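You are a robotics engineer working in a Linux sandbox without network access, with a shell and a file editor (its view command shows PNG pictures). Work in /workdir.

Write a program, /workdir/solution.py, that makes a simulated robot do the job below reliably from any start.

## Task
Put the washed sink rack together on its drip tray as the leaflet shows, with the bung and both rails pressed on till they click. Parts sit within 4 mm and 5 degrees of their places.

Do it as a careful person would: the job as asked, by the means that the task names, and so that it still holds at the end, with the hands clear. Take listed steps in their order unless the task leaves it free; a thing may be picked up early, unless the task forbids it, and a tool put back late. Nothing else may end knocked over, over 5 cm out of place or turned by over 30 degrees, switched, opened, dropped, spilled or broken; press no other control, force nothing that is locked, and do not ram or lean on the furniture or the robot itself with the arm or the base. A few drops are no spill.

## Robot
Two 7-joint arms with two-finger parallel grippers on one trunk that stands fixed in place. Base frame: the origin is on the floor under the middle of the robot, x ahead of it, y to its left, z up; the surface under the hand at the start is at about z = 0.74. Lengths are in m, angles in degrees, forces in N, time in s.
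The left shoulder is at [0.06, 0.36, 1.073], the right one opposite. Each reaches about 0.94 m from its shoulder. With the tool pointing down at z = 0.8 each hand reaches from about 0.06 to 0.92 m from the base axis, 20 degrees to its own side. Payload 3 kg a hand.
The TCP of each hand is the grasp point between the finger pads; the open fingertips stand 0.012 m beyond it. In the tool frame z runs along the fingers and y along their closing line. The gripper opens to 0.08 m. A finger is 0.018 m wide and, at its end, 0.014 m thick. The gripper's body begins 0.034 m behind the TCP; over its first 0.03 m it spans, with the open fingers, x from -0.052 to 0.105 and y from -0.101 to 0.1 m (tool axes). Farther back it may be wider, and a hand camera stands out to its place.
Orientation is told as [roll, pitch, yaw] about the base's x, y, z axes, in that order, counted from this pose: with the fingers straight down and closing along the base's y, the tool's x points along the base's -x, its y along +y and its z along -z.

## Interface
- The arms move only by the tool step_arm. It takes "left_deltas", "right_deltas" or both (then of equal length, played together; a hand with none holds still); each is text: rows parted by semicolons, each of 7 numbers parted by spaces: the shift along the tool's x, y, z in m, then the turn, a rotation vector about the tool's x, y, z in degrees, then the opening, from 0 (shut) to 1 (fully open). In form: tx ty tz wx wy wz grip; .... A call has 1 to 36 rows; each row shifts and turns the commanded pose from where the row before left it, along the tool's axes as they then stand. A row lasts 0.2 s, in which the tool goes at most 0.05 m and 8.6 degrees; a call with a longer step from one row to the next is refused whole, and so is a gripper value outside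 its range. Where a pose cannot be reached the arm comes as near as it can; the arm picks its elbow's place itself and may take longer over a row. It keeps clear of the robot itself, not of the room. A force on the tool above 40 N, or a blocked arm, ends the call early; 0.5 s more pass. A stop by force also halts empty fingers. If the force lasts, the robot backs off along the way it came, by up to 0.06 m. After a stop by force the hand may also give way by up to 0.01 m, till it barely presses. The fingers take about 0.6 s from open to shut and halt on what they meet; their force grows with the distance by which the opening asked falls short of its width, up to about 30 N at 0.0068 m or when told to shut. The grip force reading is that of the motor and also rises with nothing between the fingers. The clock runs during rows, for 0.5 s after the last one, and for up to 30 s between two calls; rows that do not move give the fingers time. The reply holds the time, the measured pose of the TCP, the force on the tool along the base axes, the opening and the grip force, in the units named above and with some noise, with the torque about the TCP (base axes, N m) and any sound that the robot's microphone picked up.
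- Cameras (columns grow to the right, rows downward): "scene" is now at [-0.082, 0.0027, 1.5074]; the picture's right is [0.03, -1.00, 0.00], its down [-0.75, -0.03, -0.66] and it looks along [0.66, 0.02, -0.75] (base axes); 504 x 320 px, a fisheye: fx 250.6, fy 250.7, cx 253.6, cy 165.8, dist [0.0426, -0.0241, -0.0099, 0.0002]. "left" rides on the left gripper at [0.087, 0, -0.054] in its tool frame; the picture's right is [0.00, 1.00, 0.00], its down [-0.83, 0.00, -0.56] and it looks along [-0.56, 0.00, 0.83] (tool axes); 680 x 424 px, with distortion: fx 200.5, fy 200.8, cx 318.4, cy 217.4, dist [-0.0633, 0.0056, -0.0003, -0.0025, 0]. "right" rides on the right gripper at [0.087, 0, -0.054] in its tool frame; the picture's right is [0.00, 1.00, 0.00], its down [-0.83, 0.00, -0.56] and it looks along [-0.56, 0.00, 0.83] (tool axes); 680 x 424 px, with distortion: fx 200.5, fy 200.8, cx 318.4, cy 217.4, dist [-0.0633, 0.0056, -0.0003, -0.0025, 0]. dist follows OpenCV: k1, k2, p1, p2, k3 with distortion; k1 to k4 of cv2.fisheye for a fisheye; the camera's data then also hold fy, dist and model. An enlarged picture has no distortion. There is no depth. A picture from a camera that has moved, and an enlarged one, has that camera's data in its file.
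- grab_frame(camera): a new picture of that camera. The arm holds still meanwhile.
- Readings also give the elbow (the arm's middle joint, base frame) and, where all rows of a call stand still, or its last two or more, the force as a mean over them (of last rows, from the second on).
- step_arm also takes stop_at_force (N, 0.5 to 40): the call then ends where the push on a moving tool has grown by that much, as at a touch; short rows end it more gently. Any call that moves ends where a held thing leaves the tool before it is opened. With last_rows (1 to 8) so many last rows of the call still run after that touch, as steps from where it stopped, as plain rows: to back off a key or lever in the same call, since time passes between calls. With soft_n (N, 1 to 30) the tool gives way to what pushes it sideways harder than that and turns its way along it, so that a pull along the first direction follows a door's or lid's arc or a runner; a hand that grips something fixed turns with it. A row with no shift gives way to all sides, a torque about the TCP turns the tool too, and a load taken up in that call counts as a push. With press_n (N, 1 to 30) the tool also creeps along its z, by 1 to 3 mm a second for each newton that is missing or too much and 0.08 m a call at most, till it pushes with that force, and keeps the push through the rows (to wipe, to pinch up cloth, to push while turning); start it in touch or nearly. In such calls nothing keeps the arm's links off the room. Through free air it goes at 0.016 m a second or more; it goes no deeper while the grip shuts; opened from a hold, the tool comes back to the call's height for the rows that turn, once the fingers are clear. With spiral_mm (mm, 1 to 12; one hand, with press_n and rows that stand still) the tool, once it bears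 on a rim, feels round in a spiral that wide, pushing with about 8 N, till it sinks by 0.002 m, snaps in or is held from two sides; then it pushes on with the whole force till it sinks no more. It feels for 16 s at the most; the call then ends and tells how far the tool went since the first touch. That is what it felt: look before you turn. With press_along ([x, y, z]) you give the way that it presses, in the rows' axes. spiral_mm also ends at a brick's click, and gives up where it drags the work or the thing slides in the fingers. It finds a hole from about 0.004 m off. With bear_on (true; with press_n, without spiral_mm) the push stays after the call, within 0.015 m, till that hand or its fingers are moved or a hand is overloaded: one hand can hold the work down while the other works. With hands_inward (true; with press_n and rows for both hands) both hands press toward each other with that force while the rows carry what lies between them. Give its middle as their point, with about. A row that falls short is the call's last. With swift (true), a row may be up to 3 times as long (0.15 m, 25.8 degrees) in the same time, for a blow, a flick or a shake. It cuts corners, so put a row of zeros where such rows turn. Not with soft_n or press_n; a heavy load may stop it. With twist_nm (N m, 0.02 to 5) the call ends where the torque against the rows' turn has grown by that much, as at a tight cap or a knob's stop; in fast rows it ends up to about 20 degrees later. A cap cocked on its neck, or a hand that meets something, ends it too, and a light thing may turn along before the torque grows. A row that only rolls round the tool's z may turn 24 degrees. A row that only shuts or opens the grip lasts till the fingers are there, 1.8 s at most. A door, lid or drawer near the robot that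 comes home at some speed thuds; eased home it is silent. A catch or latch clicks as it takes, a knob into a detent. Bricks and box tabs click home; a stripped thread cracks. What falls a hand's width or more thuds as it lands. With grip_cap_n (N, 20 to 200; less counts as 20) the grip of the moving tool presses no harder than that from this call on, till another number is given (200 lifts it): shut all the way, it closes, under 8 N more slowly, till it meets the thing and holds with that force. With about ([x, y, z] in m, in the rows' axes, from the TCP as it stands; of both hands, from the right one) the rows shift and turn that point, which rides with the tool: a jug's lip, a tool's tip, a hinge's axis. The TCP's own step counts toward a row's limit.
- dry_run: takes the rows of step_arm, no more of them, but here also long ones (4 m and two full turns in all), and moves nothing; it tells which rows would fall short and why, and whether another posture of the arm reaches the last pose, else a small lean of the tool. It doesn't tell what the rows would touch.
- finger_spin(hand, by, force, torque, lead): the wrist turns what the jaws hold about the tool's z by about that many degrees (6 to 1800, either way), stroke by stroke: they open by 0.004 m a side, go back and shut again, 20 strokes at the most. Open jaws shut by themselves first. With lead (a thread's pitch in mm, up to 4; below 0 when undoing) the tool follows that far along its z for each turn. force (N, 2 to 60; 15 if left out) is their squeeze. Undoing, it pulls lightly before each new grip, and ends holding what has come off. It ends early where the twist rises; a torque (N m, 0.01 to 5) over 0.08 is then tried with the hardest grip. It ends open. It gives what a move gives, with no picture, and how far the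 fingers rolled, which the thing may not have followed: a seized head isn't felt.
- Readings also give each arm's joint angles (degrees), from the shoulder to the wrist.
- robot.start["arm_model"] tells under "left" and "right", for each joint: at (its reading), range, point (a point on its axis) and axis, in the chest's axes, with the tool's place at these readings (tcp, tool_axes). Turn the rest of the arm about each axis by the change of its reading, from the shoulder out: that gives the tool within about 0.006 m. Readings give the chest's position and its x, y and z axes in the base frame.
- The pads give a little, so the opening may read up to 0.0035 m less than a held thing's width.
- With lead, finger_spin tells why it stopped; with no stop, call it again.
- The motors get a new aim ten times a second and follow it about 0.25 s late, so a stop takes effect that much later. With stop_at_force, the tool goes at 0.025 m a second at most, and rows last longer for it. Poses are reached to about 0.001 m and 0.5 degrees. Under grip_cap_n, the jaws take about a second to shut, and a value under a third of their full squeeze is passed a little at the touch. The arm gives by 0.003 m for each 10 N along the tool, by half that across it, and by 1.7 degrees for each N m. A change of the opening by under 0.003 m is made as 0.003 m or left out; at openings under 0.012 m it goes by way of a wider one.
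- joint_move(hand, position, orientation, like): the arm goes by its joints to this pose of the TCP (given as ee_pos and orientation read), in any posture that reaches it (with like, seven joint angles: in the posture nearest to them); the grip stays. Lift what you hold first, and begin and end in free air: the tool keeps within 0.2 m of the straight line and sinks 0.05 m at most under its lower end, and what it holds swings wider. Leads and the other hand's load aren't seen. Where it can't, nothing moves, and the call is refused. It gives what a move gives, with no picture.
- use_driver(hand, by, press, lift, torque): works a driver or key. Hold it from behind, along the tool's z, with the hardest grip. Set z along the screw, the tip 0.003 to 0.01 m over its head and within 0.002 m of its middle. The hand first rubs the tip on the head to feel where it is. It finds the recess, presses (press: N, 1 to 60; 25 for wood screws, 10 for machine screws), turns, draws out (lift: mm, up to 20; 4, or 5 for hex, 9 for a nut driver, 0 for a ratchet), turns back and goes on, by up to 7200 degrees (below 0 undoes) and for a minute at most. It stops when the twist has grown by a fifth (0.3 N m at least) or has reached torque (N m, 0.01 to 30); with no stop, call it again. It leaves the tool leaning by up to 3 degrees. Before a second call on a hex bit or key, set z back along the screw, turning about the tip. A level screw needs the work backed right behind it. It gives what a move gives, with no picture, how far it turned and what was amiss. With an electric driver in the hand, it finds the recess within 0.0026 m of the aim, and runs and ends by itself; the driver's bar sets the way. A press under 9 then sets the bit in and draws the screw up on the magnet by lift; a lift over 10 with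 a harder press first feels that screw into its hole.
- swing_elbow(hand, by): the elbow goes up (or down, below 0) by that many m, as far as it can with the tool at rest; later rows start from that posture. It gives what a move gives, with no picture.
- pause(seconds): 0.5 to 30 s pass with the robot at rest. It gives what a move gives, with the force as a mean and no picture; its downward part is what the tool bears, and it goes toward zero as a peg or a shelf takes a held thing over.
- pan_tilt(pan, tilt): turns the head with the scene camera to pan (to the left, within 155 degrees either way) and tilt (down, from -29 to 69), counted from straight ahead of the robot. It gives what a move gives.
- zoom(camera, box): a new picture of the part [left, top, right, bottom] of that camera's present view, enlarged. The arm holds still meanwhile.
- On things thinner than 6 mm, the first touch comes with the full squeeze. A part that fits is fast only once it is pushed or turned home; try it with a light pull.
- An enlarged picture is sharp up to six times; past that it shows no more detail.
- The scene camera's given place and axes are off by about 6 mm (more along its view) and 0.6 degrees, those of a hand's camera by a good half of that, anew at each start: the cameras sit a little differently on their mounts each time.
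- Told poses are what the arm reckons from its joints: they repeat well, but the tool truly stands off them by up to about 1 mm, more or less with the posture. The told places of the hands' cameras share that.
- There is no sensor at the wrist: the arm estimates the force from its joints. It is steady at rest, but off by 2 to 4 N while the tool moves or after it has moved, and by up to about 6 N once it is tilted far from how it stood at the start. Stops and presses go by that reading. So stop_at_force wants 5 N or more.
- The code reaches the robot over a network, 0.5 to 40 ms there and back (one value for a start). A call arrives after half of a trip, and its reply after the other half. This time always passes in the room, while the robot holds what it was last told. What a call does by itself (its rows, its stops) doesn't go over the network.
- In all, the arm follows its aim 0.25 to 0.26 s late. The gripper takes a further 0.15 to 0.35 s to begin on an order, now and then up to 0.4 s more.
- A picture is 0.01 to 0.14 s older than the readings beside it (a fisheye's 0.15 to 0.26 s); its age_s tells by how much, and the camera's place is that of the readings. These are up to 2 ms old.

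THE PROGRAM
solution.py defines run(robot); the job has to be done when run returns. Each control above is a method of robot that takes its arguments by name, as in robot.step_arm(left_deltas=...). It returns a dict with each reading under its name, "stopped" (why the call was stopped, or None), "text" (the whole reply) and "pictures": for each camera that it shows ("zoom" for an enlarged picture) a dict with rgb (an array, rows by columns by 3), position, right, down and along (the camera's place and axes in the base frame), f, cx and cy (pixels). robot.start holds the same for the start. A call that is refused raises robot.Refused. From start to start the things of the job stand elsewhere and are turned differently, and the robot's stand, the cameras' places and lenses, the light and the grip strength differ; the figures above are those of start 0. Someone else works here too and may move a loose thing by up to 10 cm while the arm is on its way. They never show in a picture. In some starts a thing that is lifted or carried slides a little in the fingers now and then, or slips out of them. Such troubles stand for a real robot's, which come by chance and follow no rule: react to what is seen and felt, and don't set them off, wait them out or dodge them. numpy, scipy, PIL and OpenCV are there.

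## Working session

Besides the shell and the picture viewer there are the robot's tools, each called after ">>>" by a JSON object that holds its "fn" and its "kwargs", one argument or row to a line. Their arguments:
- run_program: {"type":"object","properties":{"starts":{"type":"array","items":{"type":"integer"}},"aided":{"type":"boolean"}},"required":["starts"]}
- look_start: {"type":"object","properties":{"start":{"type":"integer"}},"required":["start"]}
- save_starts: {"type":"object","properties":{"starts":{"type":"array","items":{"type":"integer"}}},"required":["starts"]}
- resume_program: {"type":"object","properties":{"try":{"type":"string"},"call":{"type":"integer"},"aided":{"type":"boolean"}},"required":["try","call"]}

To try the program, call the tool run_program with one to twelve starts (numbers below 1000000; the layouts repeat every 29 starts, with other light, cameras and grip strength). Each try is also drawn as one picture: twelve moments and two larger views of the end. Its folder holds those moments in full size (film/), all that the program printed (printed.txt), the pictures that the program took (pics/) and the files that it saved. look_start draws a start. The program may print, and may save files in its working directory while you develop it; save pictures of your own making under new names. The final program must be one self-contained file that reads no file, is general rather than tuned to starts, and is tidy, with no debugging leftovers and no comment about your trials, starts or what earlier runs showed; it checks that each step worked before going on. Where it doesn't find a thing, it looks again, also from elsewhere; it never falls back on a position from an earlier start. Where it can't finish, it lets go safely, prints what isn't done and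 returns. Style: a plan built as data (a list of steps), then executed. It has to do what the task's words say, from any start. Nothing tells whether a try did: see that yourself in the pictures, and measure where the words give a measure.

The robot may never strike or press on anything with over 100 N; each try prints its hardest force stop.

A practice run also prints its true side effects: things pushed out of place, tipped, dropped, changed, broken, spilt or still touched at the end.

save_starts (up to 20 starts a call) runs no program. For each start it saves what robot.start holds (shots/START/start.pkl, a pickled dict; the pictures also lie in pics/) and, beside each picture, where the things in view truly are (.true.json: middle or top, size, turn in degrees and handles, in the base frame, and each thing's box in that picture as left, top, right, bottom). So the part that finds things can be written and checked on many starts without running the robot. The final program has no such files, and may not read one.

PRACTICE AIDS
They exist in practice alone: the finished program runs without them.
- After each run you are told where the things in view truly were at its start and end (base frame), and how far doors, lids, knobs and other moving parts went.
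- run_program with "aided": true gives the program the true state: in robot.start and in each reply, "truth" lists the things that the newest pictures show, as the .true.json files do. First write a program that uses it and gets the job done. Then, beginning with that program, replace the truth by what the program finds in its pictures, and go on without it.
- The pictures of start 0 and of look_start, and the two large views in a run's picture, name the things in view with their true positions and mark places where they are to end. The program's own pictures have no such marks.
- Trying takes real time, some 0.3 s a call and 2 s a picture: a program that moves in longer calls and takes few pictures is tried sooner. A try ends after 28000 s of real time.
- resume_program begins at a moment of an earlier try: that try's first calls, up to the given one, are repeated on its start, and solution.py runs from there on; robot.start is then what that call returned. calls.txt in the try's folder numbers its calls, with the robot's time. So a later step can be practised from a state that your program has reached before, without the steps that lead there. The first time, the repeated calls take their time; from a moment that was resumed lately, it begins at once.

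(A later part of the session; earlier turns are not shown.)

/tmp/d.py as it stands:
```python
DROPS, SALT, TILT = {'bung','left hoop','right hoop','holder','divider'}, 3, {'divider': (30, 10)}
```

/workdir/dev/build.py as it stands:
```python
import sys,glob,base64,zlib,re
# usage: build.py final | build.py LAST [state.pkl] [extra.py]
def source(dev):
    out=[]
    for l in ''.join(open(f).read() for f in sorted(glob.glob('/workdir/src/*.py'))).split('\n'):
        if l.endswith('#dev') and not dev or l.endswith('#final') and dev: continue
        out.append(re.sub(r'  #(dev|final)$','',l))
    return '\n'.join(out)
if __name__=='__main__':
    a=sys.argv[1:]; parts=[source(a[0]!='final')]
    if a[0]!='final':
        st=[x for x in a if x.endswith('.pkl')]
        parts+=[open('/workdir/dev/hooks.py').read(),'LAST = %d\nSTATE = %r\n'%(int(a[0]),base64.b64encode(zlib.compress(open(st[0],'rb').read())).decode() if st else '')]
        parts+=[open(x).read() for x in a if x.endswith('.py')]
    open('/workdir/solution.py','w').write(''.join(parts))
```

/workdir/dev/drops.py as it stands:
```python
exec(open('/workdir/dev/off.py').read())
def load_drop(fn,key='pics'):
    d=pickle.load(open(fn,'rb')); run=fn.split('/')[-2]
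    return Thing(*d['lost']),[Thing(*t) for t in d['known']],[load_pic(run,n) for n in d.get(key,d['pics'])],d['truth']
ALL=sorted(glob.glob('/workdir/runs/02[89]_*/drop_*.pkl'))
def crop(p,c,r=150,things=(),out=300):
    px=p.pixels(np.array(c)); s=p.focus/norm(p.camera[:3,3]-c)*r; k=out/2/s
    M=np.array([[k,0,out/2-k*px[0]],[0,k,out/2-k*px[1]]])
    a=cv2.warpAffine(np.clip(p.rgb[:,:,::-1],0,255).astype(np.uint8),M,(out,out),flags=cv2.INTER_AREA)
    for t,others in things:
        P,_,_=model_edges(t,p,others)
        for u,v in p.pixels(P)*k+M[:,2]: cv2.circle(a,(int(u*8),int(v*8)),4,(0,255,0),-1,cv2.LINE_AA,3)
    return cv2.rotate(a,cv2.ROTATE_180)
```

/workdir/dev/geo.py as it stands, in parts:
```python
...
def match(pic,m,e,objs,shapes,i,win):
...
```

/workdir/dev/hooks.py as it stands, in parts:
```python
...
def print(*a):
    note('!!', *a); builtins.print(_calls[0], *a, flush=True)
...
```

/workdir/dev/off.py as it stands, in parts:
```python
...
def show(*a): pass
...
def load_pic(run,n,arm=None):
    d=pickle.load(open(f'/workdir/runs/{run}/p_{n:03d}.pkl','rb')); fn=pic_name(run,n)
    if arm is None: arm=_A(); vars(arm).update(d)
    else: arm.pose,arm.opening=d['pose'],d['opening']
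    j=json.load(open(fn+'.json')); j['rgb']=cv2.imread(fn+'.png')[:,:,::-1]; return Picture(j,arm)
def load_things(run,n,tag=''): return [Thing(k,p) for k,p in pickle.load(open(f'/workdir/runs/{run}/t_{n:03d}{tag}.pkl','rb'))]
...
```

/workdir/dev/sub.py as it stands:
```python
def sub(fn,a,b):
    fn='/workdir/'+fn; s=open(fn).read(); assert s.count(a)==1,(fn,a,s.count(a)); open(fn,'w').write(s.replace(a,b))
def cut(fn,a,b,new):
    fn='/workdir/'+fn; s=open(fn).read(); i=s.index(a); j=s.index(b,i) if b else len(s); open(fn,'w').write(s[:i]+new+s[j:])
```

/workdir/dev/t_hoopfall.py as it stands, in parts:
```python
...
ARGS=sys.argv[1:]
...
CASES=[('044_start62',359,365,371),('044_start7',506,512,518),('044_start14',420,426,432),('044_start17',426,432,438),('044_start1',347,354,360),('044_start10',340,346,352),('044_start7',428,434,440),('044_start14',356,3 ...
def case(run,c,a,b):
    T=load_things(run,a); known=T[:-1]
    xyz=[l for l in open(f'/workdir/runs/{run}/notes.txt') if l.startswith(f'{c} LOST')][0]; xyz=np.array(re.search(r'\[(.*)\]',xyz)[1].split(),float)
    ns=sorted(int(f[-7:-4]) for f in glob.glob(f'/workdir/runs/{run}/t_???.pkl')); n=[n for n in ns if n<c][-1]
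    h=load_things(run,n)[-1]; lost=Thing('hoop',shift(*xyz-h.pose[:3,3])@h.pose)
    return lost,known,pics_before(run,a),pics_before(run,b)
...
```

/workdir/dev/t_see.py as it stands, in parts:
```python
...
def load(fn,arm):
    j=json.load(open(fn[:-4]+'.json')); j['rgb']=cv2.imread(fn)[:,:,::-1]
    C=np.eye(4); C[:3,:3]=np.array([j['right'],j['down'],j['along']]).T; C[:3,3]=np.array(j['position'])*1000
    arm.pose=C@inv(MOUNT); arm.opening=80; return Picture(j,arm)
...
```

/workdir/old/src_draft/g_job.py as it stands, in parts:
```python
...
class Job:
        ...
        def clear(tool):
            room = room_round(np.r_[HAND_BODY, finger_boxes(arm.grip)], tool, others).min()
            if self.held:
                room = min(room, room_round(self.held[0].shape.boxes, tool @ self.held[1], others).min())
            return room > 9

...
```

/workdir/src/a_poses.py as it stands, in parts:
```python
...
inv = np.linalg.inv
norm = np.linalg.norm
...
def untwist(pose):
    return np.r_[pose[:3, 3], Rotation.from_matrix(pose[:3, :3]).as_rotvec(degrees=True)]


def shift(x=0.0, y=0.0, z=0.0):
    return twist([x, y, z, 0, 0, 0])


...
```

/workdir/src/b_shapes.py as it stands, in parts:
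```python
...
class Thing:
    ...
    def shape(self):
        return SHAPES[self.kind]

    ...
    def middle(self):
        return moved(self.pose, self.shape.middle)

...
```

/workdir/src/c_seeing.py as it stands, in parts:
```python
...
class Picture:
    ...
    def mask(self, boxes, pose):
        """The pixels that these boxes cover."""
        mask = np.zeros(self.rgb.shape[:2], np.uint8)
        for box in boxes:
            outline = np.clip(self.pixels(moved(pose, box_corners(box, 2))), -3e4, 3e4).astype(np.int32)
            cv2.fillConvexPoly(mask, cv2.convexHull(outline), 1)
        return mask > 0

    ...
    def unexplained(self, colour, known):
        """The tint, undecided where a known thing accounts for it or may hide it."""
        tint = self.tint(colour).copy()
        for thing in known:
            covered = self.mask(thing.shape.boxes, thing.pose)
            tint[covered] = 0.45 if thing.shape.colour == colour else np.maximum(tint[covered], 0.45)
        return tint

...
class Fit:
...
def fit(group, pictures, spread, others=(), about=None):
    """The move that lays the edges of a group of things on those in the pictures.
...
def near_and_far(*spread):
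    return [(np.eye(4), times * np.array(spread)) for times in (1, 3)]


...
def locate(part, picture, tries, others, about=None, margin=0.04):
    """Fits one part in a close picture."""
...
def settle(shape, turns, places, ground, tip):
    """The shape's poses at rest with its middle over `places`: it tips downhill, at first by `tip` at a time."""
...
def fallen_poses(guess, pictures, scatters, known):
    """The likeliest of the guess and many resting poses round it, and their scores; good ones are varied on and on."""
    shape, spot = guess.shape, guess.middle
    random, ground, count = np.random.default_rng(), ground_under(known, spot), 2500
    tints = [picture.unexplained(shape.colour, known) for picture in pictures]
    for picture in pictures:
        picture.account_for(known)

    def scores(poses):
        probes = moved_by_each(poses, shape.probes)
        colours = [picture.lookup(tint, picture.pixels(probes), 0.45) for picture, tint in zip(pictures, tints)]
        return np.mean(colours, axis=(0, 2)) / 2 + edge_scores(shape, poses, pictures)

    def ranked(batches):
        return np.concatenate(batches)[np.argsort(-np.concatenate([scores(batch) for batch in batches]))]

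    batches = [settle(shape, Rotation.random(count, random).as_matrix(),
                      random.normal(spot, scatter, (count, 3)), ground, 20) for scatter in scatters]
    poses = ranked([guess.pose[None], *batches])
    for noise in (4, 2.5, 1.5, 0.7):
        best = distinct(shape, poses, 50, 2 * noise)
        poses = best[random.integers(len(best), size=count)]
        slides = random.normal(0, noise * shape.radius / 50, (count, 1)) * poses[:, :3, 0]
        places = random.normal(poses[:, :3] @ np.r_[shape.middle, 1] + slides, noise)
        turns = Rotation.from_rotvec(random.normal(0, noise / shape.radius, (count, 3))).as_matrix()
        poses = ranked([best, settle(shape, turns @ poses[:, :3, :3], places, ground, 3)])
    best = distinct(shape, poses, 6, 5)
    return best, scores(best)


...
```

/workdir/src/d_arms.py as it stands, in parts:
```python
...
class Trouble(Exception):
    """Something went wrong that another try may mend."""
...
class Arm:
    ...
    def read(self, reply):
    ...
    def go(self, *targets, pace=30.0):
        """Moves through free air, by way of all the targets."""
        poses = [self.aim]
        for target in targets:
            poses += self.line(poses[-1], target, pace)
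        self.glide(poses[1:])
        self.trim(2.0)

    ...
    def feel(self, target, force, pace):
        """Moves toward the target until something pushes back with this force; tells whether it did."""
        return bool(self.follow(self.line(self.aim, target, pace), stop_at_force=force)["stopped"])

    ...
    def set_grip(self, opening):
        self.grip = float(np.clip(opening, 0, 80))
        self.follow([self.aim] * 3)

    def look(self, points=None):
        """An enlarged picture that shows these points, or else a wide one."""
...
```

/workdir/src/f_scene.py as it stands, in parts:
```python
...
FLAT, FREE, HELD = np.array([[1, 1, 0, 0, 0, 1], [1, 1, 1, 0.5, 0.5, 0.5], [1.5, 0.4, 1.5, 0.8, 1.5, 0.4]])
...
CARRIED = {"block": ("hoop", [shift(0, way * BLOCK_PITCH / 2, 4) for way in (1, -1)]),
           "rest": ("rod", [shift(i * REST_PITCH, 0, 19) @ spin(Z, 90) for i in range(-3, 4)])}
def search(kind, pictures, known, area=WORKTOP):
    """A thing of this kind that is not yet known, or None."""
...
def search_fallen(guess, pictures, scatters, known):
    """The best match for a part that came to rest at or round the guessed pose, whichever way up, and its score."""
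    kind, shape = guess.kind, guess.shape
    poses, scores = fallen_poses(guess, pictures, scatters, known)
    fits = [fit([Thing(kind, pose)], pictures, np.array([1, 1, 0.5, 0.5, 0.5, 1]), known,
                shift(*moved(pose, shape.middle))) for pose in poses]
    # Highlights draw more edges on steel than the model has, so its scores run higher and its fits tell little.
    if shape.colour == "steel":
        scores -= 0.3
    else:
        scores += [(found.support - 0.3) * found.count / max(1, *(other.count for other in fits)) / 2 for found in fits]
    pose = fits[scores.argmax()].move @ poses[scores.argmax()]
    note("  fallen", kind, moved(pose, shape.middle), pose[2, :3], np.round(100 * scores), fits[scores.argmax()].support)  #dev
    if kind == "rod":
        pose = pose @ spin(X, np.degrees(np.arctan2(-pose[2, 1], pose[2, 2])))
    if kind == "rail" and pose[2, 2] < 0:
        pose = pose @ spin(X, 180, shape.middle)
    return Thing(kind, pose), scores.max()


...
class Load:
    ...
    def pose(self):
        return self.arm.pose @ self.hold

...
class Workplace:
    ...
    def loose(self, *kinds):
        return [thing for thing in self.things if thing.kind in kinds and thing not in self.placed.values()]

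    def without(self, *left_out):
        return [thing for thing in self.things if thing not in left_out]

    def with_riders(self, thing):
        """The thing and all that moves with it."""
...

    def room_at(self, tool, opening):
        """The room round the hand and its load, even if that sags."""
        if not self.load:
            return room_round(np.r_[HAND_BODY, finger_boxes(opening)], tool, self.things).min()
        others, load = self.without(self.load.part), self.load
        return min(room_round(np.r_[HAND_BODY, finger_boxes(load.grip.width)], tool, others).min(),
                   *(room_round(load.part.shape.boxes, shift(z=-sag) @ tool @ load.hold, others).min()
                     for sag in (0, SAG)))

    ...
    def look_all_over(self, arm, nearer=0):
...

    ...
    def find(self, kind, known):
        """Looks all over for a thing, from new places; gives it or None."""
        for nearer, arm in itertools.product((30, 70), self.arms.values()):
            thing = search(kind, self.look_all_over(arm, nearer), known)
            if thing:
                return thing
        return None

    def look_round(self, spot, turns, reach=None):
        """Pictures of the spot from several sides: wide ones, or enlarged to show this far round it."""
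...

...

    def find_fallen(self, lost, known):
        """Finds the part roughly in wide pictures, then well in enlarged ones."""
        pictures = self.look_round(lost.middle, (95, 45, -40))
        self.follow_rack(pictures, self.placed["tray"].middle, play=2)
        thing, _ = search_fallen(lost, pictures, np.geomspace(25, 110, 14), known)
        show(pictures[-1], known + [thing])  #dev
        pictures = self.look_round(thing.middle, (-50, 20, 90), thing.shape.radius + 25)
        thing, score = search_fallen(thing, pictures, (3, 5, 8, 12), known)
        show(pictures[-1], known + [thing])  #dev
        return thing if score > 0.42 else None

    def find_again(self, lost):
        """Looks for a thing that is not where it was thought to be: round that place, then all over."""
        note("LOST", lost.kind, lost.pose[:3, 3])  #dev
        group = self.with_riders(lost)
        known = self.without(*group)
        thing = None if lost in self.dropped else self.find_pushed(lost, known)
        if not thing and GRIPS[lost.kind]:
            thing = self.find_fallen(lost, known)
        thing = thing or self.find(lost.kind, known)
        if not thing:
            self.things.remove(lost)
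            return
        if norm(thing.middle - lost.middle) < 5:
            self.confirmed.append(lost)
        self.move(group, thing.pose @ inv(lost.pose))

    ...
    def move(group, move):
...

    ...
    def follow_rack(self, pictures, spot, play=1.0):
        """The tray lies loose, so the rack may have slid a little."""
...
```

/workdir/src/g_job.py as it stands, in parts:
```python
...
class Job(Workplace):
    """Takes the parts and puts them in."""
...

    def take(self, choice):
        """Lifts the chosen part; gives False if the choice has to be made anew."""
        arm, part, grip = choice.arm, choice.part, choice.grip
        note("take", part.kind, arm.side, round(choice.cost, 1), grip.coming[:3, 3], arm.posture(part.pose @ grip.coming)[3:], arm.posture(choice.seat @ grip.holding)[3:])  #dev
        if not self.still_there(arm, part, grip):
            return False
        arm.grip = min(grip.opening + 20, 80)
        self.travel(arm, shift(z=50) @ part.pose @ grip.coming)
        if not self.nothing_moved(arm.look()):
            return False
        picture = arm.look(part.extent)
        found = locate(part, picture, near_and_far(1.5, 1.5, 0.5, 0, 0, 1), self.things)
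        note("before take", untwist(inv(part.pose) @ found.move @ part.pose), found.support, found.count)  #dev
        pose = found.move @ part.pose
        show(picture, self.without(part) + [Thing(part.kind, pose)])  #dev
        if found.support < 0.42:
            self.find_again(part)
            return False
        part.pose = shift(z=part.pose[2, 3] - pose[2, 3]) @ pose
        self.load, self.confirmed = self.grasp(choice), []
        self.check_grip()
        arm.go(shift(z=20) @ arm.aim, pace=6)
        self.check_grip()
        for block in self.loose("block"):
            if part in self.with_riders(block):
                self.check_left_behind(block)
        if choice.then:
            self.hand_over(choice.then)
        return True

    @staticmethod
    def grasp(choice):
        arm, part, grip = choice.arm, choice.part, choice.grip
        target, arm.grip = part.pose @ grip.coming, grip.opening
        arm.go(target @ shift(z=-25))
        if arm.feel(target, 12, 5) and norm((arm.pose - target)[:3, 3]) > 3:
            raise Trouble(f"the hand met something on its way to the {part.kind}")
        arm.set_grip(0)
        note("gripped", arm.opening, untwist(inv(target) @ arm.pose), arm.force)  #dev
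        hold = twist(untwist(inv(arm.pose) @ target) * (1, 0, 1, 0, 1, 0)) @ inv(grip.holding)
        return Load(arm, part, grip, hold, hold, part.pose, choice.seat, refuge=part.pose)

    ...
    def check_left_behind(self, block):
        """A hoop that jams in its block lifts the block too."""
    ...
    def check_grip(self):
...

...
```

```bash
cd /workdir; export OMP_NUM_THREADS=1 OPENBLAS_NUM_THREADS=1; python3 - <<'EOF'
exec(open('/workdir/dev/sub.py').read())
sub('src/c_seeing.py','''    batches = [settle(shape, Rotation.random(count, random).as_matrix(),
                      random.normal(spot, scatter, (count, 3)), ground, 20) for scatter in scatters]
    poses = ranked([guess.pose[None], *batches])
''','''    batches = [guess.pose[None]]
    for scatter in scatters:
        tumbled = Rotation.random(count, random).as_matrix()
        unturned = Rotation.from_rotvec(random.normal(0, 0.25, (count // 4, 1)) * Z).as_matrix() @ guess.pose[:3, :3]
        batches += [settle(shape, turns, random.normal(spot, scatter, (len(turns), 3)), ground, tip)
                    for turns, tip in ((tumbled, 20), (unturned, 0.6))]
    poses = ranked(batches)
''')
EOF
cat >> dev/t_hoopfall.py <<'EOF'
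EOF
cat > dev/t_hoopfall2.py <<'EOF'
exec(open('/workdir/dev/t_hoopfall.py').read().split('\nif __name__')[0])
for C in [CASES[int(i)] for i in ARGS]:
    lost,known,wide,near=case(*C); t0=time.time(); print(C[0],lost.middle)
    for k in range(2): search_fallen(lost,wide,np.geomspace(25,110,14),known)
    print('%.0fs'%(time.time()-t0))
EOF
(python3 dev/t_hoopfall2.py 4 6 8 0 > /tmp/a.txt 2>&1) & python3 dev/t_hoopfall2.py 5 7 1 > /tmp/b.txt 2>&1; wait; cat /tmp/a.txt /tmp/b.txt
```

```text
044_start1 [ 813.1  -182.7   777.55]
  fallen hoop [830.08 -34.77 752.41] [ 0.06  0.99 -0.13] [35. 33. 33. 33. 33. 32.] 0.2563247306598231
  fallen hoop [822.55 -45.51 756.32] [ 0.11 -0.99  0.06] [34. 33. 33. 33. 33. 32.] 0.39432902211238646
20s
044_start7 [ 813.8  -164.    777.55]
  fallen hoop [ 822.01 -136.21  746.2 ] [0.   0.99 0.11] [59. 57. 55. 54. 51. 48.] 0.38936013167352224
  fallen hoop [ 822.66 -135.36  743.42] [0. 1. 0.] [56. 54. 53. 51. 48. 44.] 0.3909281888712063
21s
044_start17 [ 840.8  -171.3   777.55]
  fallen hoop [ 844.02 -138.26  743.34] [-0.  1.  0.] [51. 50. 49. 45. 45. 38.] 0.49473947051470374
  fallen hoop [ 844.05 -138.25  743.31] [0. 1. 0.] [51. 50. 47. 47. 43. 43.] 0.4947594623312626
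19s
044_start62 [ 832.   -336.2   777.55]
  fallen hoop [ 832.65 -335.73  789.06] [-0.  0.  1.] [23. 20. 20. 18. 16. 15.] 0.5230177498714609
  fallen hoop [ 832.49 -335.28  789.05] [-0.    0.02  1.  ] [22. 20. 20. 19. 19. 18.] 0.4698275735363072
16s
044_start10 [ 826.7  -102.    777.55]
  fallen hoop [823.67 -41.29 760.46] [-0.02 -1.    0.08] [32. 30. 30. 30. 30. 30.] 0.2616034754747883
  fallen hoop [823.43 -41.2  760.74] [-0.02 -1.    0.09] [32. 31. 30. 30. 30. 30.] 0.25310580588507686
20s
044_start14 [ 857.6  -202.9   777.55]
  fallen hoop [ 880.8  -178.71  743.45] [0. 1. 0.] [56. 55. 53. 51. 45. 38.] 0.4451812649605305
  fallen hoop [ 880.78 -178.68  743.47] [-0.  1.  0.] [56. 55. 53. 50. 49. 46.] 0.44623589158611743
18s
044_start7 [ 860.5  -297.1   777.55]
  fallen hoop [ 860.39 -297.25  777.64] [-0. -0.  1.] [29. 24. 22. 22. 22. 21.] 0.5488677202198242
  fallen hoop [ 860.39 -297.25  777.64] [-0. -0.  1.] [29. 26. 24. 24. 24. 23.] 0.5488677202198242
18s
```

```bash
cd /workdir; cat dev/t_fall2.py; ls runs/0*/drop_*.pkl | wc -l; python3 - <<'EOF'
import pickle,glob
for f in sorted(glob.glob('/workdir/runs/0*/drop_*.pkl')):
    d=pickle.load(open(f,'rb'))
    if d['lost'][0] in('rod','hoop'): print(f[14:],d['lost'][0],list(d.keys())[3:],end=' | ')
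EOF
grep -l "fallen rod" runs/0[34]*/notes.txt | wc -l; grep -h "fallen rod" runs/03[3-9]*/notes.txt runs/04*/notes.txt | cut -c1-110 | tail -50
```

```text
exec(open('/workdir/dev/drops.py').read()); exec(open('/workdir/dev/fall.py').read())
K={'rack end':'end','rack rod':'rod','plate hoop':'hoop','chopstick holder':'holder','cross divider':'divider','drain bung':'bung','clamp rail':'rail'}
def true_new(tr,known,kind):
    c={tuple(t['centre']):t for T in tr for t in (T or []) if K.get(t['name'])==kind}
    return [t for k,t in c.items() if all(norm(u.middle-np.array(k)*1000)>4 for u in known if u.kind==kind)]
def pick(kind,P,spot,known,sig,nb):
    offers=[]
    for pose,sc in zip(*fallen_poses(kind,P,spot,known,5,sig,nb)):
        th=Thing(kind,pose)
        f=fit([th],P,np.array([1,1,.5,.5,.5,1]),known,shift(*th.middle)); th.pose=f.move@th.pose
        offers.append((f.count,f.support,th,sc))
    m=max(o[0] for o in offers)+1
    return [(o[3]+SW*(o[1]-.3)*o[0]/m*(SHAPES[kind].colour!='steel'),)+o[1:] for o in offers]
ims=[]; SW=0.5
def report(offers,T):
    sc,sup,th,_=max(offers,key=lambda o:o[0])
    t=min(T,key=lambda t:norm(np.array(t['centre'])*1000-th.middle)) if T else None
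    ax=th.pose[2,0 if th.kind=='rod' else 2]
    return th,'%s err %s tilt %d/%s'%(' '.join('%.2f/%.2f'%(o[3],o[1]) for o in offers[:4]),t and (th.middle-np.array(t['centre'])*1000).round(1),np.degrees(np.arccos(ax)),t and t['tilt']),t
for fn in [f for f in ALL if not sys.argv[1:] or any(re.search(a,f) for a in sys.argv[1:])]:
    lost,known,P,tr=load_drop(fn); t0=time.time(); T=true_new(tr,known,lost.kind)
    th,r,t=report(pick(lost.kind,P[:3],lost.middle,known,55,14),T)
    r=' '.join(r.split()[:2])+r[r.index(' err'):]
    o=pick(lost.kind,P[:3],lost.middle,known+[th],55,6); x=max(o,key=lambda o:o[0])
    print(fn[-22:-4],lost.kind,r,'share %.2f'%colour_share(th,P,known),'| absent %.2f/%.2f share %.2f'%(x[3],x[1],colour_share(x[2],P,known+[th])),flush=True)
    a=crop(P[0],th.middle,{'rod':150,'end':150,'rail':150,'bung':35}.get(lost.kind,70),[(th,known)])
    cv2.putText(a,fn.split('/')[-2][9:]+' '+fn[-6:-4]+' '+lost.kind,(4,16),0,0.55,(0,255,255),2); ims.append(a)
sheet('/tmp/fall%d.png'%len(sys.argv[1]),ims,6)
41
028_start0/drop_03.pkl rod ['truth'] | 028_start0/drop_05.pkl rod ['truth'] | 028_start1/drop_04.pkl rod ['truth'] | 028_start1/drop_06.pkl rod ['truth'] | 028_start1/drop_08.pkl rod ['truth'] | 028_start4/drop_12.pkl hoop ['truth'] | 028_start4/drop_13.pkl hoop ['truth'] | 028_start7/drop_12.pkl hoop ['truth'] | 028_start7/drop_13.pkl hoop ['truth'] | 029_start11/drop_05.pkl rod ['zooms', 'close', 'truth'] | 029_start11/drop_13.pkl hoop ['zooms', 'close', 'truth'] | 029_start14/drop_05.pkl rod ['zooms', 'close', 'truth'] | 029_start14/drop_13.pkl hoop ['zooms', 'close', 'truth'] | 029_start16/drop_05.pkl rod ['zooms', 'close', 'truth'] | 029_start16/drop_13.pkl hoop ['zooms', 'close', 'truth'] | 029_start18/drop_05.pkl rod ['zooms', 'close', 'truth'] | 029_start18/drop_13.pkl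 hoop ['zooms', 'close', 'truth'] | 029_start3/drop_05.pkl rod ['zooms', 'close', 'truth'] | 029_start3/drop_13.pkl hoop ['zooms', 'close', 'truth'] | 029_start9/drop_05.pkl rod ['zooms', 'close', 'truth'] | 029_start9/drop_13.pkl hoop ['zooms', 'close', 'truth'] | 17
271   fallen rod [835.2 138.2 797.7] [0.  0.8 0.5] [75. 72. 71. 70. 70. 70.] 0.49
277   fallen rod [835.6 137.9 797.3] [0.  1.  0.2] [78. 77. 74. 74. 74. 73.] 0.46
378   fallen rod [877.8 469.5 759.2] [ 0.   1.  -0.1] [82. 79. 78. 76. 76. 74.] 0.51
384   fallen rod [877.9 469.8 759.3] [-0. -0.  1.] [83. 82. 77. 77. 77. 75.] 0.56
198   fallen rod [800.1 221.7 788. ] [ 0.3 -0.9 -0.1] [77. 76. 73. 73. 71. 71.] 0.44
204   fallen rod [796.7 222.1 788. ] [ 0.3 -0.9  0. ] [77. 75. 73. 72. 72. 71.] 0.49
306   fallen rod [777.6 447.4 762.1] [-0.   0.8  0.6] [84. 81. 81. 79. 78. 77.] 0.46
312   fallen rod [777.7 447.6 762.2] [-0.  -0.1 -1. ] [83. 82. 79. 78. 77. 77.] 0.42
232   fallen rod [821.2 178.  779.4] [ 0.3  0.4 -0.9] [78. 77. 76. 76. 75. 75.] 0.45
238   fallen rod [822.8 179.4 779.9] [ 0.3 -0.8  0.5] [80. 79. 78. 78. 77. 76.] 0.41
339   fallen rod [849.3 415.5 759.7] [0.  0.1 1. ] [81. 78. 76. 75. 75. 72.] 0.44
345   fallen rod [846.9 416.3 759.3] [-0.   0.4  0.9] [82. 80. 78. 75. 75. 74.] 0.5
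143   fallen rod [721.2 376.4 772.9] [-0.2  0.6  0.8] [58. 55. 54. 53. 53. 52.] 0.4
149   fallen rod [718.  375.2 772.5] [-0.2  0.1  1. ] [61. 59. 58. 58. 56. 55.] 0.47
126   fallen rod [857.3 136.8 796.5] [ 0.  -0.8 -0.5] [47. 46. 46. 43. 43. 43.] 0.54
133   fallen rod [854.7 136.8 794.7] [0.  0.9 0.4] [64. 63. 59. 59. 59. 58.] 0.56
127   fallen rod [717.1 442.9 759.8] [ 0.   0.8 -0.6] [71. 67. 66. 66. 66. 62.] 0.41
133   fallen rod [717.6 443.  760. ] [-0.   0.1 -1. ] [70. 66. 65. 63. 63. 63.] 0.41
142   fallen rod [738.6 446.5 759.7] [-0. -0.  1.] [71. 68. 67. 66. 66. 64.] 0.42
148   fallen rod [735.9 446.3 759.1] [ 0.  -0.2 -1. ] [75. 73. 72. 70. 70. 69.] 0.48
246   fallen rod [822.  475.2 759.6] [-0.   0.9 -0.4] [74. 70. 69. 68. 64. 64.] 0.44
252   fallen rod [819.3 475.4 759.1] [0. 0. 1.] [76. 73. 69. 69. 66. 65.] 0.51
228   fallen rod [845.7 414.6 762.3] [-0.   0.1 -1. ] [76. 72. 72. 71. 71. 71.] 0.38
234   fallen rod [843.  414.9 762.1] [-0.  1. -0.] [74. 71. 70. 70. 68. 68.] 0.47
244   fallen rod [891.1 442.9 759.3] [0.  0.1 1. ] [80. 76. 75. 73. 72. 70.] 0.46
250   fallen rod [891.  443.3 759.4] [-0.   0.2  1. ] [81. 78. 75. 74. 73. 72.] 0.49
251   fallen rod [869.6 472.4 762.1] [-0.   1.   0.1] [77. 73. 72. 72. 72. 71.] 0.49
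257   fallen rod [873.4 473.4 762. ] [-0.   1.   0.2] [74. 70. 69. 69. 67. 67.] 0.43
```

```bash
cd /workdir; export OMP_NUM_THREADS=1 OPENBLAS_NUM_THREADS=1; python3 - <<'EOF'
exec(open('/workdir/dev/sub.py').read())
sub('src/c_seeing.py','''        """The tint, undecided where a known thing accounts for it or may hide it."""
        tint = self.tint(colour).copy()
        for thing in known:
            covered = self.mask(thing.shape.boxes, thing.pose)
            tint[covered] = 0.45 if thing.shape.colour == colour else np.maximum(tint[covered], 0.45)
''','''        """The tint, undecided where a known thing accounts for it or may hide it; white looks much like steel."""
        tint = self.tint(colour).copy()
        for thing in known:
            covered = self.mask(thing.shape.boxes, thing.pose)
            most = {(colour, colour): 0.45, ("steel", "white"): 0.6}.get((colour, thing.shape.colour), 1)
            tint[covered] = np.clip(tint[covered], 0.45, most)
''')
EOF
cat > dev/t_steel.py <<'EOF'
exec(open('/workdir/dev/t_hoopfall.py').read().split('\nif __name__')[0]); exec(open('/workdir/dev/drops.py').read().split('\n',1)[1])
def note(*a): pass
K={'rack rod':'rod','plate hoop':'hoop'}
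jobs=[('c',C) for C in CASES]+[('d',f) for f in ALL if pickle.load(open(f,'rb'))['lost'][0] in('rod','hoop')]
for how,x in jobs[int(ARGS[0])::2]:
    if how=='c':
        lost,known,wide,near=case(*x); name=x[0]; T=[]
    else:
        lost,known,wide,tr=load_drop(x); wide=wide[:3]; name=x[14:]; near=None
        c={tuple(t['centre']) for T in tr for t in (T or []) if K.get(t['name'])==lost.kind}
        T=[np.array(k)*1000 for k in c if all(norm(u.middle-np.array(k)*1000)>4 for u in known if u.kind==lost.kind)]
    th,sc=search_fallen(lost,wide,np.geomspace(25,110,14),known)
    _,ab=search_fallen(lost,wide,np.geomspace(25,110,7),known+[th])
    s2=search_fallen(th,near,(3,5,8,12),known) if near else None
    print(name,lost.kind,th.middle.round(),'up %.1f'%th.pose[2,2],'err',T and min((th.middle-t for t in T),key=norm).round(),'score %.2f absent %.2f'%(sc,ab),s2 and (s2[0].middle.round(),round(s2[1],2)),flush=True)
EOF
(timeout 570 python3 dev/t_steel.py 0 > /tmp/a.txt 2>&1) & timeout 570 python3 dev/t_steel.py 1 > /tmp/b.txt 2>&1; wait; sed 's/array//g; s/np.float64//g' /tmp/a.txt /tmp/b.txt
```

```text
044_start62 hoop [ 832. -335.  789.] up 1.0 err [] score 0.23 absent 0.09 (([ 833., -336.,  789.]), (0.4))
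044_start14 hoop [ 931. -288.  789.] up 1.0 err [] score 0.30 absent 0.10 (([ 932., -285.,  789.]), (0.5))
044_start1 hoop [ 818. -182.  774.] up 1.0 err [] score 0.25 absent 0.14 (([ 817., -179.,  774.]), (-0.06))
044_start7 hoop [ 822. -136.  747.] up 0.1 err [] score 0.60 absent 0.13 (([ 823., -136.,  747.]), (0.63))
044_start17 hoop [ 843. -139.  746.] up 0.1 err [] score 0.56 absent 0.18 (([ 844., -139.,  745.]), (0.56))
028_start0/drop_05.pkl rod [757. 403. 764.] up 1.0 err [ 2. -1.  0.] score 0.78 absent 0.33 None
028_start1/drop_06.pkl rod [750. 444. 760.] up 1.0 err [ 3. -0.  1.] score 0.69 absent 0.67 None
028_start4/drop_12.pkl hoop [766. -42. 762.] up -0.3 err [ 1.  5. -2.] score 0.44 absent 0.35 None
028_start7/drop_12.pkl hoop [775. -36. 755.] up 0.1 err [-3. -5.  2.] score 0.34 absent 0.14 None
029_start11/drop_05.pkl rod [792. 165. 780.] up 1.0 err [3. 0. 1.] score 0.54 absent 0.31 None
029_start14/drop_05.pkl rod [780. 195. 783.] up 1.0 err [ 3. -0.  2.] score 0.54 absent 0.30 None
029_start16/drop_05.pkl rod [688. 393. 765.] up 1.0 err [ 3. -0.  1.] score 0.77 absent 0.35 None
029_start18/drop_05.pkl rod [632. 466. 761.] up 1.0 err [-1.  0.  0.] score 0.76 absent 0.41 None
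029_start3/drop_05.pkl rod [689. 428. 759.] up 1.0 err [3. 1. 0.] score 0.76 absent 0.30 None
029_start9/drop_05.pkl rod [711. 412. 762.] up 1.0 err [ 2. -1. -0.] score 0.74 absent 0.27 None
044_start7 hoop [ 860. -297.  778.] up 1.0 err [] score 0.29 absent 0.09 (([ 860., -298.,  789.]), (0.51))
044_start17 hoop [ 903. -322.  778.] up 1.0 err [] score 0.21 absent 0.11 (([ 903., -322.,  778.]), (0.42))
044_start10 hoop [ 840. -101.  774.] up 1.0 err [] score 0.13 absent 0.14 (([ 840., -101.,  774.]), (0.35))
044_start14 hoop [ 880. -179.  744.] up 0.0 err [] score 0.58 absent 0.17 (([ 881., -179.,  746.]), (0.64))
028_start0/drop_03.pkl rod [826. 194. 783.] up 1.0 err [3. 0. 2.] score 0.54 absent 0.20 None
028_start1/drop_04.pkl rod [750. 444. 760.] up 1.0 err [3. 0. 1.] score 0.78 absent 0.25 None
028_start1/drop_08.pkl rod [801. 371. 773.] up 1.0 err [-0. -1.  0.] score 0.60 absent 0.53 None
028_start4/drop_13.pkl hoop [766. -41. 760.] up -0.4 err [ 2.  5. -5.] score 0.35 absent 0.30 None
028_start7/drop_13.pkl hoop [825. -66. 758.] up 0.1 err [ 1. -2. -2.] score 0.54 absent 0.30 None
029_start11/drop_13.pkl hoop [788. 130. 777.] up 1.0 err [ -1. 154.  22.] score 0.44 absent 0.36 None
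029_start14/drop_13.pkl hoop [796.  98. 747.] up -0.0 err [-2. -3.  0.] score 0.51 absent 0.35 None
029_start16/drop_13.pkl hoop [ 826. -100.  757.] up 0.4 err [ 1. -3.  3.] score 0.41 absent 0.13 None
029_start18/drop_13.pkl hoop [ 863. -188.  743.] up -0.0 err [1. 1. 0.] score 0.63 absent 0.17 None
029_start3/drop_13.pkl hoop [ 996. -192.  744.] up 0.0 err [ 2. -1. -1.] score 0.65 absent 0.27 None
029_start9/drop_13.pkl hoop [823. -50. 755.] up 0.2 err [-135.   58.  -19.] score 0.22 absent 0.13 None
```

```bash
cd /workdir; python3 - <<'EOF'
exec(open('/workdir/dev/sub.py').read())
sub('src/f_scene.py','''        scores -= 0.3
''','''        scores -= 0.3 if kind == "rod" else 0.15
''')
cut('src/f_scene.py','''    def find_fallen(self, lost, known):''','''    def find_again(self, lost):''','''    def look_closely(self, thing):
        return self.look_round(thing.middle, (-50, 20, 90), thing.shape.radius + 25)

    def pin_down(self, rough, known):
        """A part that was roughly seen, well located in enlarged pictures; None if they don't bear it out."""
        pictures = self.look_closely(rough)
        thing, score = search_fallen(rough, pictures, (3, 5, 8, 12), known)
        show(pictures[-1], known + [thing])  #dev
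        return thing if score > 0.42 else None

    def find_fallen(self, lost, known):
        """Looks for a part that may lie any way up; a hoop may also have dropped back into its holes."""
        if lost.kind == "hoop":
            found = fit([lost], self.look_closely(lost), 0.7 * FREE, known, shift(*lost.middle))
            note("  back", found.support, found.count)  #dev
            if found.support > 0.61 and found.count > 150:
                return Thing(lost.kind, found.move @ lost.pose)
        pictures, ruled_out = self.look_round(lost.middle, (95, 45, -40)), []
        self.follow_rack(pictures, self.placed["tray"].middle, play=2)
        for _ in range(3):
            rough, _ = search_fallen(lost, pictures, np.geomspace(25, 110, 14), known + ruled_out)
            show(pictures[-1], known + [rough])  #dev
            thing = self.pin_down(rough, known)
            if thing:
                return thing
            ruled_out.append(rough)
        return None

''')
sub('src/f_scene.py','''            thing = search(kind, self.look_all_over(arm, nearer), known)
            if thing:
''','''            thing = search(kind, self.look_all_over(arm, nearer), known)
            if thing and thing.shape.colour == "steel":
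                thing = self.pin_down(thing, known)
            if thing:
''')
sub('src/f_scene.py','''    def room_at(self, tool, opening):''','''    def support_of(self, part):
        return next((thing for thing in self.loose(*CARRIED) if part in self.with_riders(thing)), None)

    def room_at(self, tool, opening):''')
sub('src/g_job.py','''        picture = arm.look(part.extent)
        found = locate(part, picture, near_and_far(1.5, 1.5, 0.5, 0, 0, 1), self.things)
        note("before take", untwist(inv(part.pose) @ found.move @ part.pose), found.support, found.count)  #dev
        pose = found.move @ part.pose
        show(picture, self.without(part) + [Thing(part.kind, pose)])  #dev
        if found.support < 0.42:
            self.find_again(part)
            return False
        part.pose = shift(z=part.pose[2, 3] - pose[2, 3]) @ pose
        self.load, self.confirmed = self.grasp(choice), []
        self.check_grip()
        arm.go(shift(z=20) @ arm.aim, pace=6)
        self.check_grip()
        for block in self.loose("block"):
            if part in self.with_riders(block):
                self.check_left_behind(block)
        if choice.then:''','''        support = self.support_of(part)
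        if not self.sight_part(part, support, arm.look(part.extent)):
            self.find_again(part)
            return False
        self.load, self.confirmed = self.grasp(choice), []
        self.check_grip()
        arm.go(shift(z=20) @ arm.aim, pace=6)
        self.check_grip()
        if support and support.kind == "block":
            self.check_left_behind(support)
        if choice.then:''')
sub('src/g_job.py','''    def take(self, choice):''','''    def sight_part(self, part, support, picture):
        """Locates a part that is about to be taken; tells whether it is there."""
        tries, least = near_and_far(1.5, 1.5, 0.5, 0, 0, 1), 0.42
        if support and part not in self.dropped:
            # Steel has faint outlines, so its wooden support tells better where it is.
            found = fit([support], [picture], np.array([1, 1, 0.4, 0, 0, 0.4]), self.things)
            note("support", untwist(inv(support.pose) @ found.move @ support.pose), found.support, found.count)  #dev
            if found.support > 0.5:
                self.move(self.with_riders(support), shift(z=-found.move[2, 3]) @ found.move)
                tries, least = [(np.eye(4), np.array([0.4, 0.4, 0.3, 0, 0, 0.2]))], 0.25
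        found = locate(part, picture, tries, self.things)
        note("before take", untwist(inv(part.pose) @ found.move @ part.pose), found.support, found.count)  #dev
        show(picture, self.without(part) + [Thing(part.kind, found.move @ part.pose)])  #dev
        if found.support > least:
            part.pose = shift(z=-found.move[2, 3]) @ found.move @ part.pose
        return found.support > least

    def take(self, choice):''')
sub('src/g_job.py','''        if arm.feel(target, 12, 5) and norm((arm.pose - target)[:3, 3]) > 3:
            raise Trouble(f"the hand met something on its way to the {part.kind}")
        arm.set_grip(0)
''','''        if not arm.feel(target, 12, 5) or norm((arm.pose - target)[:3, 3]) < 3:
            arm.set_grip(0)
''')
sub('src/g_job.py','''    def grasp(choice):
''','''    def grasp(choice):
        """Closes the fingers on the part, unless they meet something on their way to it."""
''')
EOF
grep -n "move\[2, 3\]" src/*.py; cat > dev/t_take.py <<'EOF'
import sys
ARGS=sys.argv[1:]
exec(open('/workdir/dev/off.py').read())
log=[]
def note(*a): log.append(a)
runs=sorted(glob.glob('/workdir/runs/04[34]_*'))[int(ARGS[0])::2]; out={'rod':[],'hoop':[]}
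for r in runs:
    run=r.split('/')[-1]; kind=None
    for l in open(r+'/notes.txt'):
        m=re.match(r'\d+ take (\w+)',l)
        if m: kind=m[1]
        if 'LOST' in l and kind=='hoop' or 'met something' in l: break
        m=re.match(r'(\d+) before take \[(.*)\] ([\d.]+) (\d+)',l)
        if m and kind in out:
            n=int(m[1]); job=Job.__new__(Job); job.things=load_things(run,n-1); job.placed={}; job.dropped=set(); old=load_things(run,n)[-1]
            part=min((t for t in job.things if t.kind==kind),key=lambda t:norm(t.middle-old.middle)); sup=job.support_of(part)
            if not sup: continue
            log.clear(); ok=job.sight_part(part,sup,load_pic(run,n)); d=untwist(inv(old.pose)@part.pose)
            out[kind].append([*log[0][1][[0,1,5]],log[0][2],log[0][3],*log[-1][1][[0,1,5]],log[-1][2],d[0],d[1],d[5]])
            if not ok or abs(d[:2]).max()>1.2 or log[0][2]<0.55: print(run,n,kind,ok,np.array(out[kind][-1]))
for k,v in out.items(): v=np.array(v); print(k,len(v),'\n med',np.median(v,0),'\n min',v.min(0),'\n max',v.max(0))
EOF
export OMP_NUM_THREADS=1 OPENBLAS_NUM_THREADS=1; (timeout 570 python3 dev/t_take.py 0 > /tmp/a.txt 2>&1) & timeout 570 python3 dev/t_take.py 1 > /tmp/b.txt 2>&1; wait; cat /tmp/a.txt /tmp/b.txt
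```

```text
src/f_scene.py:333:                    self.move(group, shift(z=-found.move[2, 3]) @ found.move)
src/g_job.py:118:                self.move(self.with_riders(support), shift(z=-found.move[2, 3]) @ found.move)
src/g_job.py:124:            part.pose = shift(z=-found.move[2, 3]) @ found.move @ part.pose
src/g_job.py:330:                rail.pose = shift(z=-found.move[2, 3]) @ found.move @ rail.pose
043_start59 130 rod True [  0.66   0.57   0.05   0.54 223.     1.2   -0.52   0.06   0.63   0.09   0.25   0.05]
044_start62 262 rod True [ -0.64   1.22  -0.04   0.81 140.     0.35   0.23   0.01   0.3   -0.07  -2.87  -0.14]
rod 44 
 med [ -0.06   0.41  -0.01   0.75 224.     0.58  -0.19   0.04   0.64   0.03   0.15  -0.1 ] 
 min [ -1.11  -0.6   -0.09   0.54 140.    -1.34  -0.82  -0.12   0.3   -0.35  -2.87  -0.42] 
 max [  1.39   1.22   0.11   0.83 288.     1.2    0.43   0.14   0.79   0.98   0.51   0.41]
hoop 9 
 med [ 0.3   0.02  0.    0.92 83.    0.    0.    0.02  0.8   0.26 -0.   -0.05] 
 min [-0.46 -0.17 -0.06  0.85 81.   -0.   -0.1  -0.05  0.66 -0.5  -0.1  -0.42] 
 max [ 0.63  0.16  0.02  0.97 92.    0.    0.21  0.11  0.89  0.64  0.26  0.47]
044_start7 219 rod True [  0.09  -0.03   0.     0.78 259.     0.36  -0.15   0.03   0.63   0.02   5.02  -0.01]
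044_start7 248 rod True [ -0.25  -0.3   -0.01   0.74 267.    -0.36  -0.37   0.04   0.41 -24.71  -8.5   -0.6 ]
rod 41 
 med [ -0.04   0.45  -0.01   0.76 247.     0.36  -0.29   0.03   0.63  -0.04   0.18  -0.12] 
 min [ -1.11  -1.08  -0.08   0.71 139.    -1.4   -0.78  -0.1    0.41 -24.71  -8.5   -0.98] 
 max [  0.97   0.86   0.06   0.81 315.     1.1    0.51   0.13   0.75   0.99   5.02   0.48]
hoop 8 
 med [ 0.24  0.06  0.05  0.95 83.5   0.   -0.   -0.03  0.77  0.24  0.02  0.17] 
 min [-0.41 -0.17 -0.02  0.94 82.   -0.   -0.19 -0.11  0.68 -1.03 -0.15  0.  ] 
 max [ 0.47  0.19  0.12  0.96 92.    0.01  0.18  0.02  0.84  0.5   0.12  0.33]
```

```bash
cd /workdir; sed -n '/== holder/,$p' runs/044_start10/notes.txt | grep -v "sees\| rack " | cut -c1-150 | head -50;  awk '$1>=632 && $1<=650' runs/044_start10/track.txt | cut -c1-200
```

```text
593 == holder
593 take holder right 1.4 [-33.5   0.   80. ] [106.4  -0.   -0.    0. ] [90.1  0.  -0.   0. ]
598 before take [-0.1 -0.1 -0.   0.   0.  -0. ] 0.76 238
601 gripped 2.7 [ 0.  -0.1 -0.4 -0.1  0.  -0.2] [-1.7 -0.4 -0.3]
605 !! holder: let fall on purpose
607 LOST holder [ 705.7 -155.3  740. ]
613   fallen holder [ 707.  -154.5  784.6] [0. 0. 1.] [83. 84. 77. 77. 74. 56.] 0.64
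619   fallen holder [ 707.1 -154.3  784.9] [-0. -0.  1.] [90. 90. 82. 78. 82. 64.] 0.65
619 take holder right 1.3 [33.5 -0.  80. ] [99.4  0.4 -0.3  0. ] [90.1 -0.  -0.   0. ]
624 before take [ 0.1 -0.1 -0.2 -0.  -0.   0.2] 0.8 238
627 gripped 2.7 [ 0.1  0.3 -0.4 -0.3  0.2  0.1] [-1.8 -0.5 -0.3]
630 in hand [-0.1 -0.1 -0.2  0.3 -0.2  0.1] 0.83 165
630 base [-0.  -0.  -0.1] 0.03 0.72 196
634 down [ 1.5  0.8 17.7] [-1.9  1.3  1.5]
635 down [ 2.1 -1.  17.5] [-1.6  0.5  1.9]
635 SAGGED 5.94
635 RETRY
638 in hand [-0.7 -0.1 -5.2  0.6  0.5  0.1] 0.79 152
638 base [ 0.  -0.  -0.1] 0.03 0.71 194
642 !! holder: the right arm does not get where it should
648 down [0.9 0.8 0.2] [-2.2 -0.6  5.1]
651 take holder right 1.3 [33.5 -0.  80. ] [99.6  0.4 -0.3  0. ] [90. -0. -0.  0.]
656 before take [ 0.1 -0.2 -0.2  0.   0.  -0.1] 0.79 238
659 gripped 2.7 [-0.6 -0.3 -0.6 -0.1 -0.   0. ] [-0.2  0.8 -0.1]
662 in hand [ 0.1  0.1 -1.1 -0.2 -0.3 -0. ] 0.79 168
662 base [-0.  -0.  -0.1] 0.02 0.75 198
666 down [ 2.   1.6 18. ] [-1.8  0.7  2.4]
667 down [ 1.5  0.8 17.5] [-1.8  0.8  1.9]
667 SAGGED 5.95
667 RETRY
671 in hand [-0.8 -0.2 -4.9  1.   0.8  0.1] 0.78 165
671 base [ 0.  -0.1 -0. ] 0.03 0.72 203
674 !! holder: the right arm does not get where it should
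678 down [ 0.5  0.6 -0.3] [-1.5 -0.5  2.7]
681 take holder right 1.4 [33.5 -0.  80. ] [99.4  0.4 -0.3  0. ] [90. -0. -0.  0.]
686 before take [ 0.  -0.2 -0.3  0.   0.  -0.1] 0.78 238
689 gripped 2.7 [-0.1 -0.3 -0.2 -0.1 -0.1  0.1] [-0.6 -0.6 -0.3]
692 in hand [ 0.4  0.2 -0.8 -0.3 -0.3  0. ] 0.79 168
692 base [-0.  -0.  -0.1] 0.02 0.75 197
695 !! holder: the right arm does not get where it should
701 down [-0.4  1.1  0.1] [-1.9 -1.   3.7]
704 take holder right 1.3 [33.5 -0.  80. ] [99.5  0.4 -0.3  0. ] [90. -0. -0.  0.]
709 before take [ 0.1 -0.2 -0.2  0.   0.  -0.1] 0.8 237
712 gripped 2.7 [ 0.2  0.6  0.3  0.  -0.2  0. ] [-0.9 -0.1  0.5]
715 in hand [-0.  -0.1 -0.5  0.3 -0.3  0.1] 0.79 165
715 base [-0.  -0.  -0.1] 0.02 0.74 201
718 !! holder: the right arm does not get where it should
718 !! GAVE UP the holder failed 5 times
718 !! Traceback (most recent call last):
  File "solution.py", line 2163, in run
632 right [  0.   0. -18.] [0.1 1.1 3.2] [-0.  -0.5  0. ] 2.7 [-3.   0.6  5.2] {'stop_at_force': 10} False
633 right [-0.1 -1.1 -3.2] [0.  0.6 2.1] [-0.1 -0.5  0.2] 2.9 [-3.9  2.6  7.8] {} False
634 right [  0.    0.  -16.6] [ 0.7  0.7 19.4] [-0.  -0.6  0.1] 2.7 [-1.9  1.3  1.5] {'stop_at_force': 8} True
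635 right [  0.    0.  -19.4] [ 1.7 -0.7 19.4] [-0.2 -0.3  0. ] 2.7 [-1.6  0.5  1.9] {'stop_at_force': 11} True
636 right [ 0.  0. 12.] [-0.7 -1.2 -1.4] [-0.1  0.7  0.1] 2.7 [-0.3  0.3 -2.5] {} False
637 right [0.  0.  9.2] [-0.3 -0.7 -0.9] [-0.1  0.7  0.1] 2.7 [-0.9 -0.4 -2.3] {} False
639 right [-0.  -0.6 -5.2] [-1.  -1.4 -1.5] [-0.1  0.4 -0.1] 2.7 [-1.4 -0.8 -1.5] {} False
640 right [1.  1.4 1.5] [0.2 0.1 0.1] [-0.1  0.4 -0.1] 2.7 [-1.4 -0.2 -1.9] {} False
641 right [  0.   0. -18.] [0.7 1.  3.2] [-0.2 -0.3  0. ] 2.7 [-2.1 -0.2  4.3] {'stop_at_force': 10} False
642 right [-0.7 -1.  -3.2] [1.5 0.4 2.1] [ 0.1 -0.5 -0.1] 2.7 [-3.5  0.3  7.3] {} False
643 right [-116.3 -121.     8.2] [-1.6 -1.9 -3.9] [0.2 0.8 0.3] 2.7 [-1.2 -0.8 -0.7] {} False
644 right [1.6 1.9 3.9] [-0.2  0.6  0.2] [ 0.3  0.3 -0.2] 2.7 [-1.8 -0.9 -2.1] {} False
645 right [ 0.  0. -3.] [0.  0.3 0.1] [ 0.3  0.3 -0.2] 2.7 [-1.8 -0.5 -0.4] {} False
646 right [-0.  -0.3 -0.1] [-0.1 -0.6 -0. ] [-0.2 -0.3  0.3] 2.7 [-1.1 -0.5 -0.2] {} False
647 right [0.1 0.6 0. ] [-0.1  0.3 -0.4] [-0.2 -0.3 -0.2] 2.7 [-0.8 -0.2 -0.9] {} False
648 right [  0.   0. -29.] [0.5 0.9 2.1] [ 0.  -0.2 -0.2] 2.7 [-2.2 -0.6  5.1] {'stop_at_force': 8} False
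649 right [0.  0.  2.1] [0.4 1.  0.1] [-0.1 -0.3 -0.2] 2.7 [-1.7 -0.1  1.2] {} False
650 right [0. 0. 0.] [0.4 0.8 0.1] [-0.2  0.2 -0.2] 7.2 [-2.  -0.4  0.5] {} False
```

```bash
cd /workdir; echo "DROPS, SALT, TILT = {'left hoop','right hoop','right rail','left end'}, 3, {}" > /tmp/d.py; python3 dev/build.py 14 dev/x_droptest.py /tmp/d.py; python3 -c "import ast;ast.parse(open('solution.py').read())"
```

```text
(no output)
```

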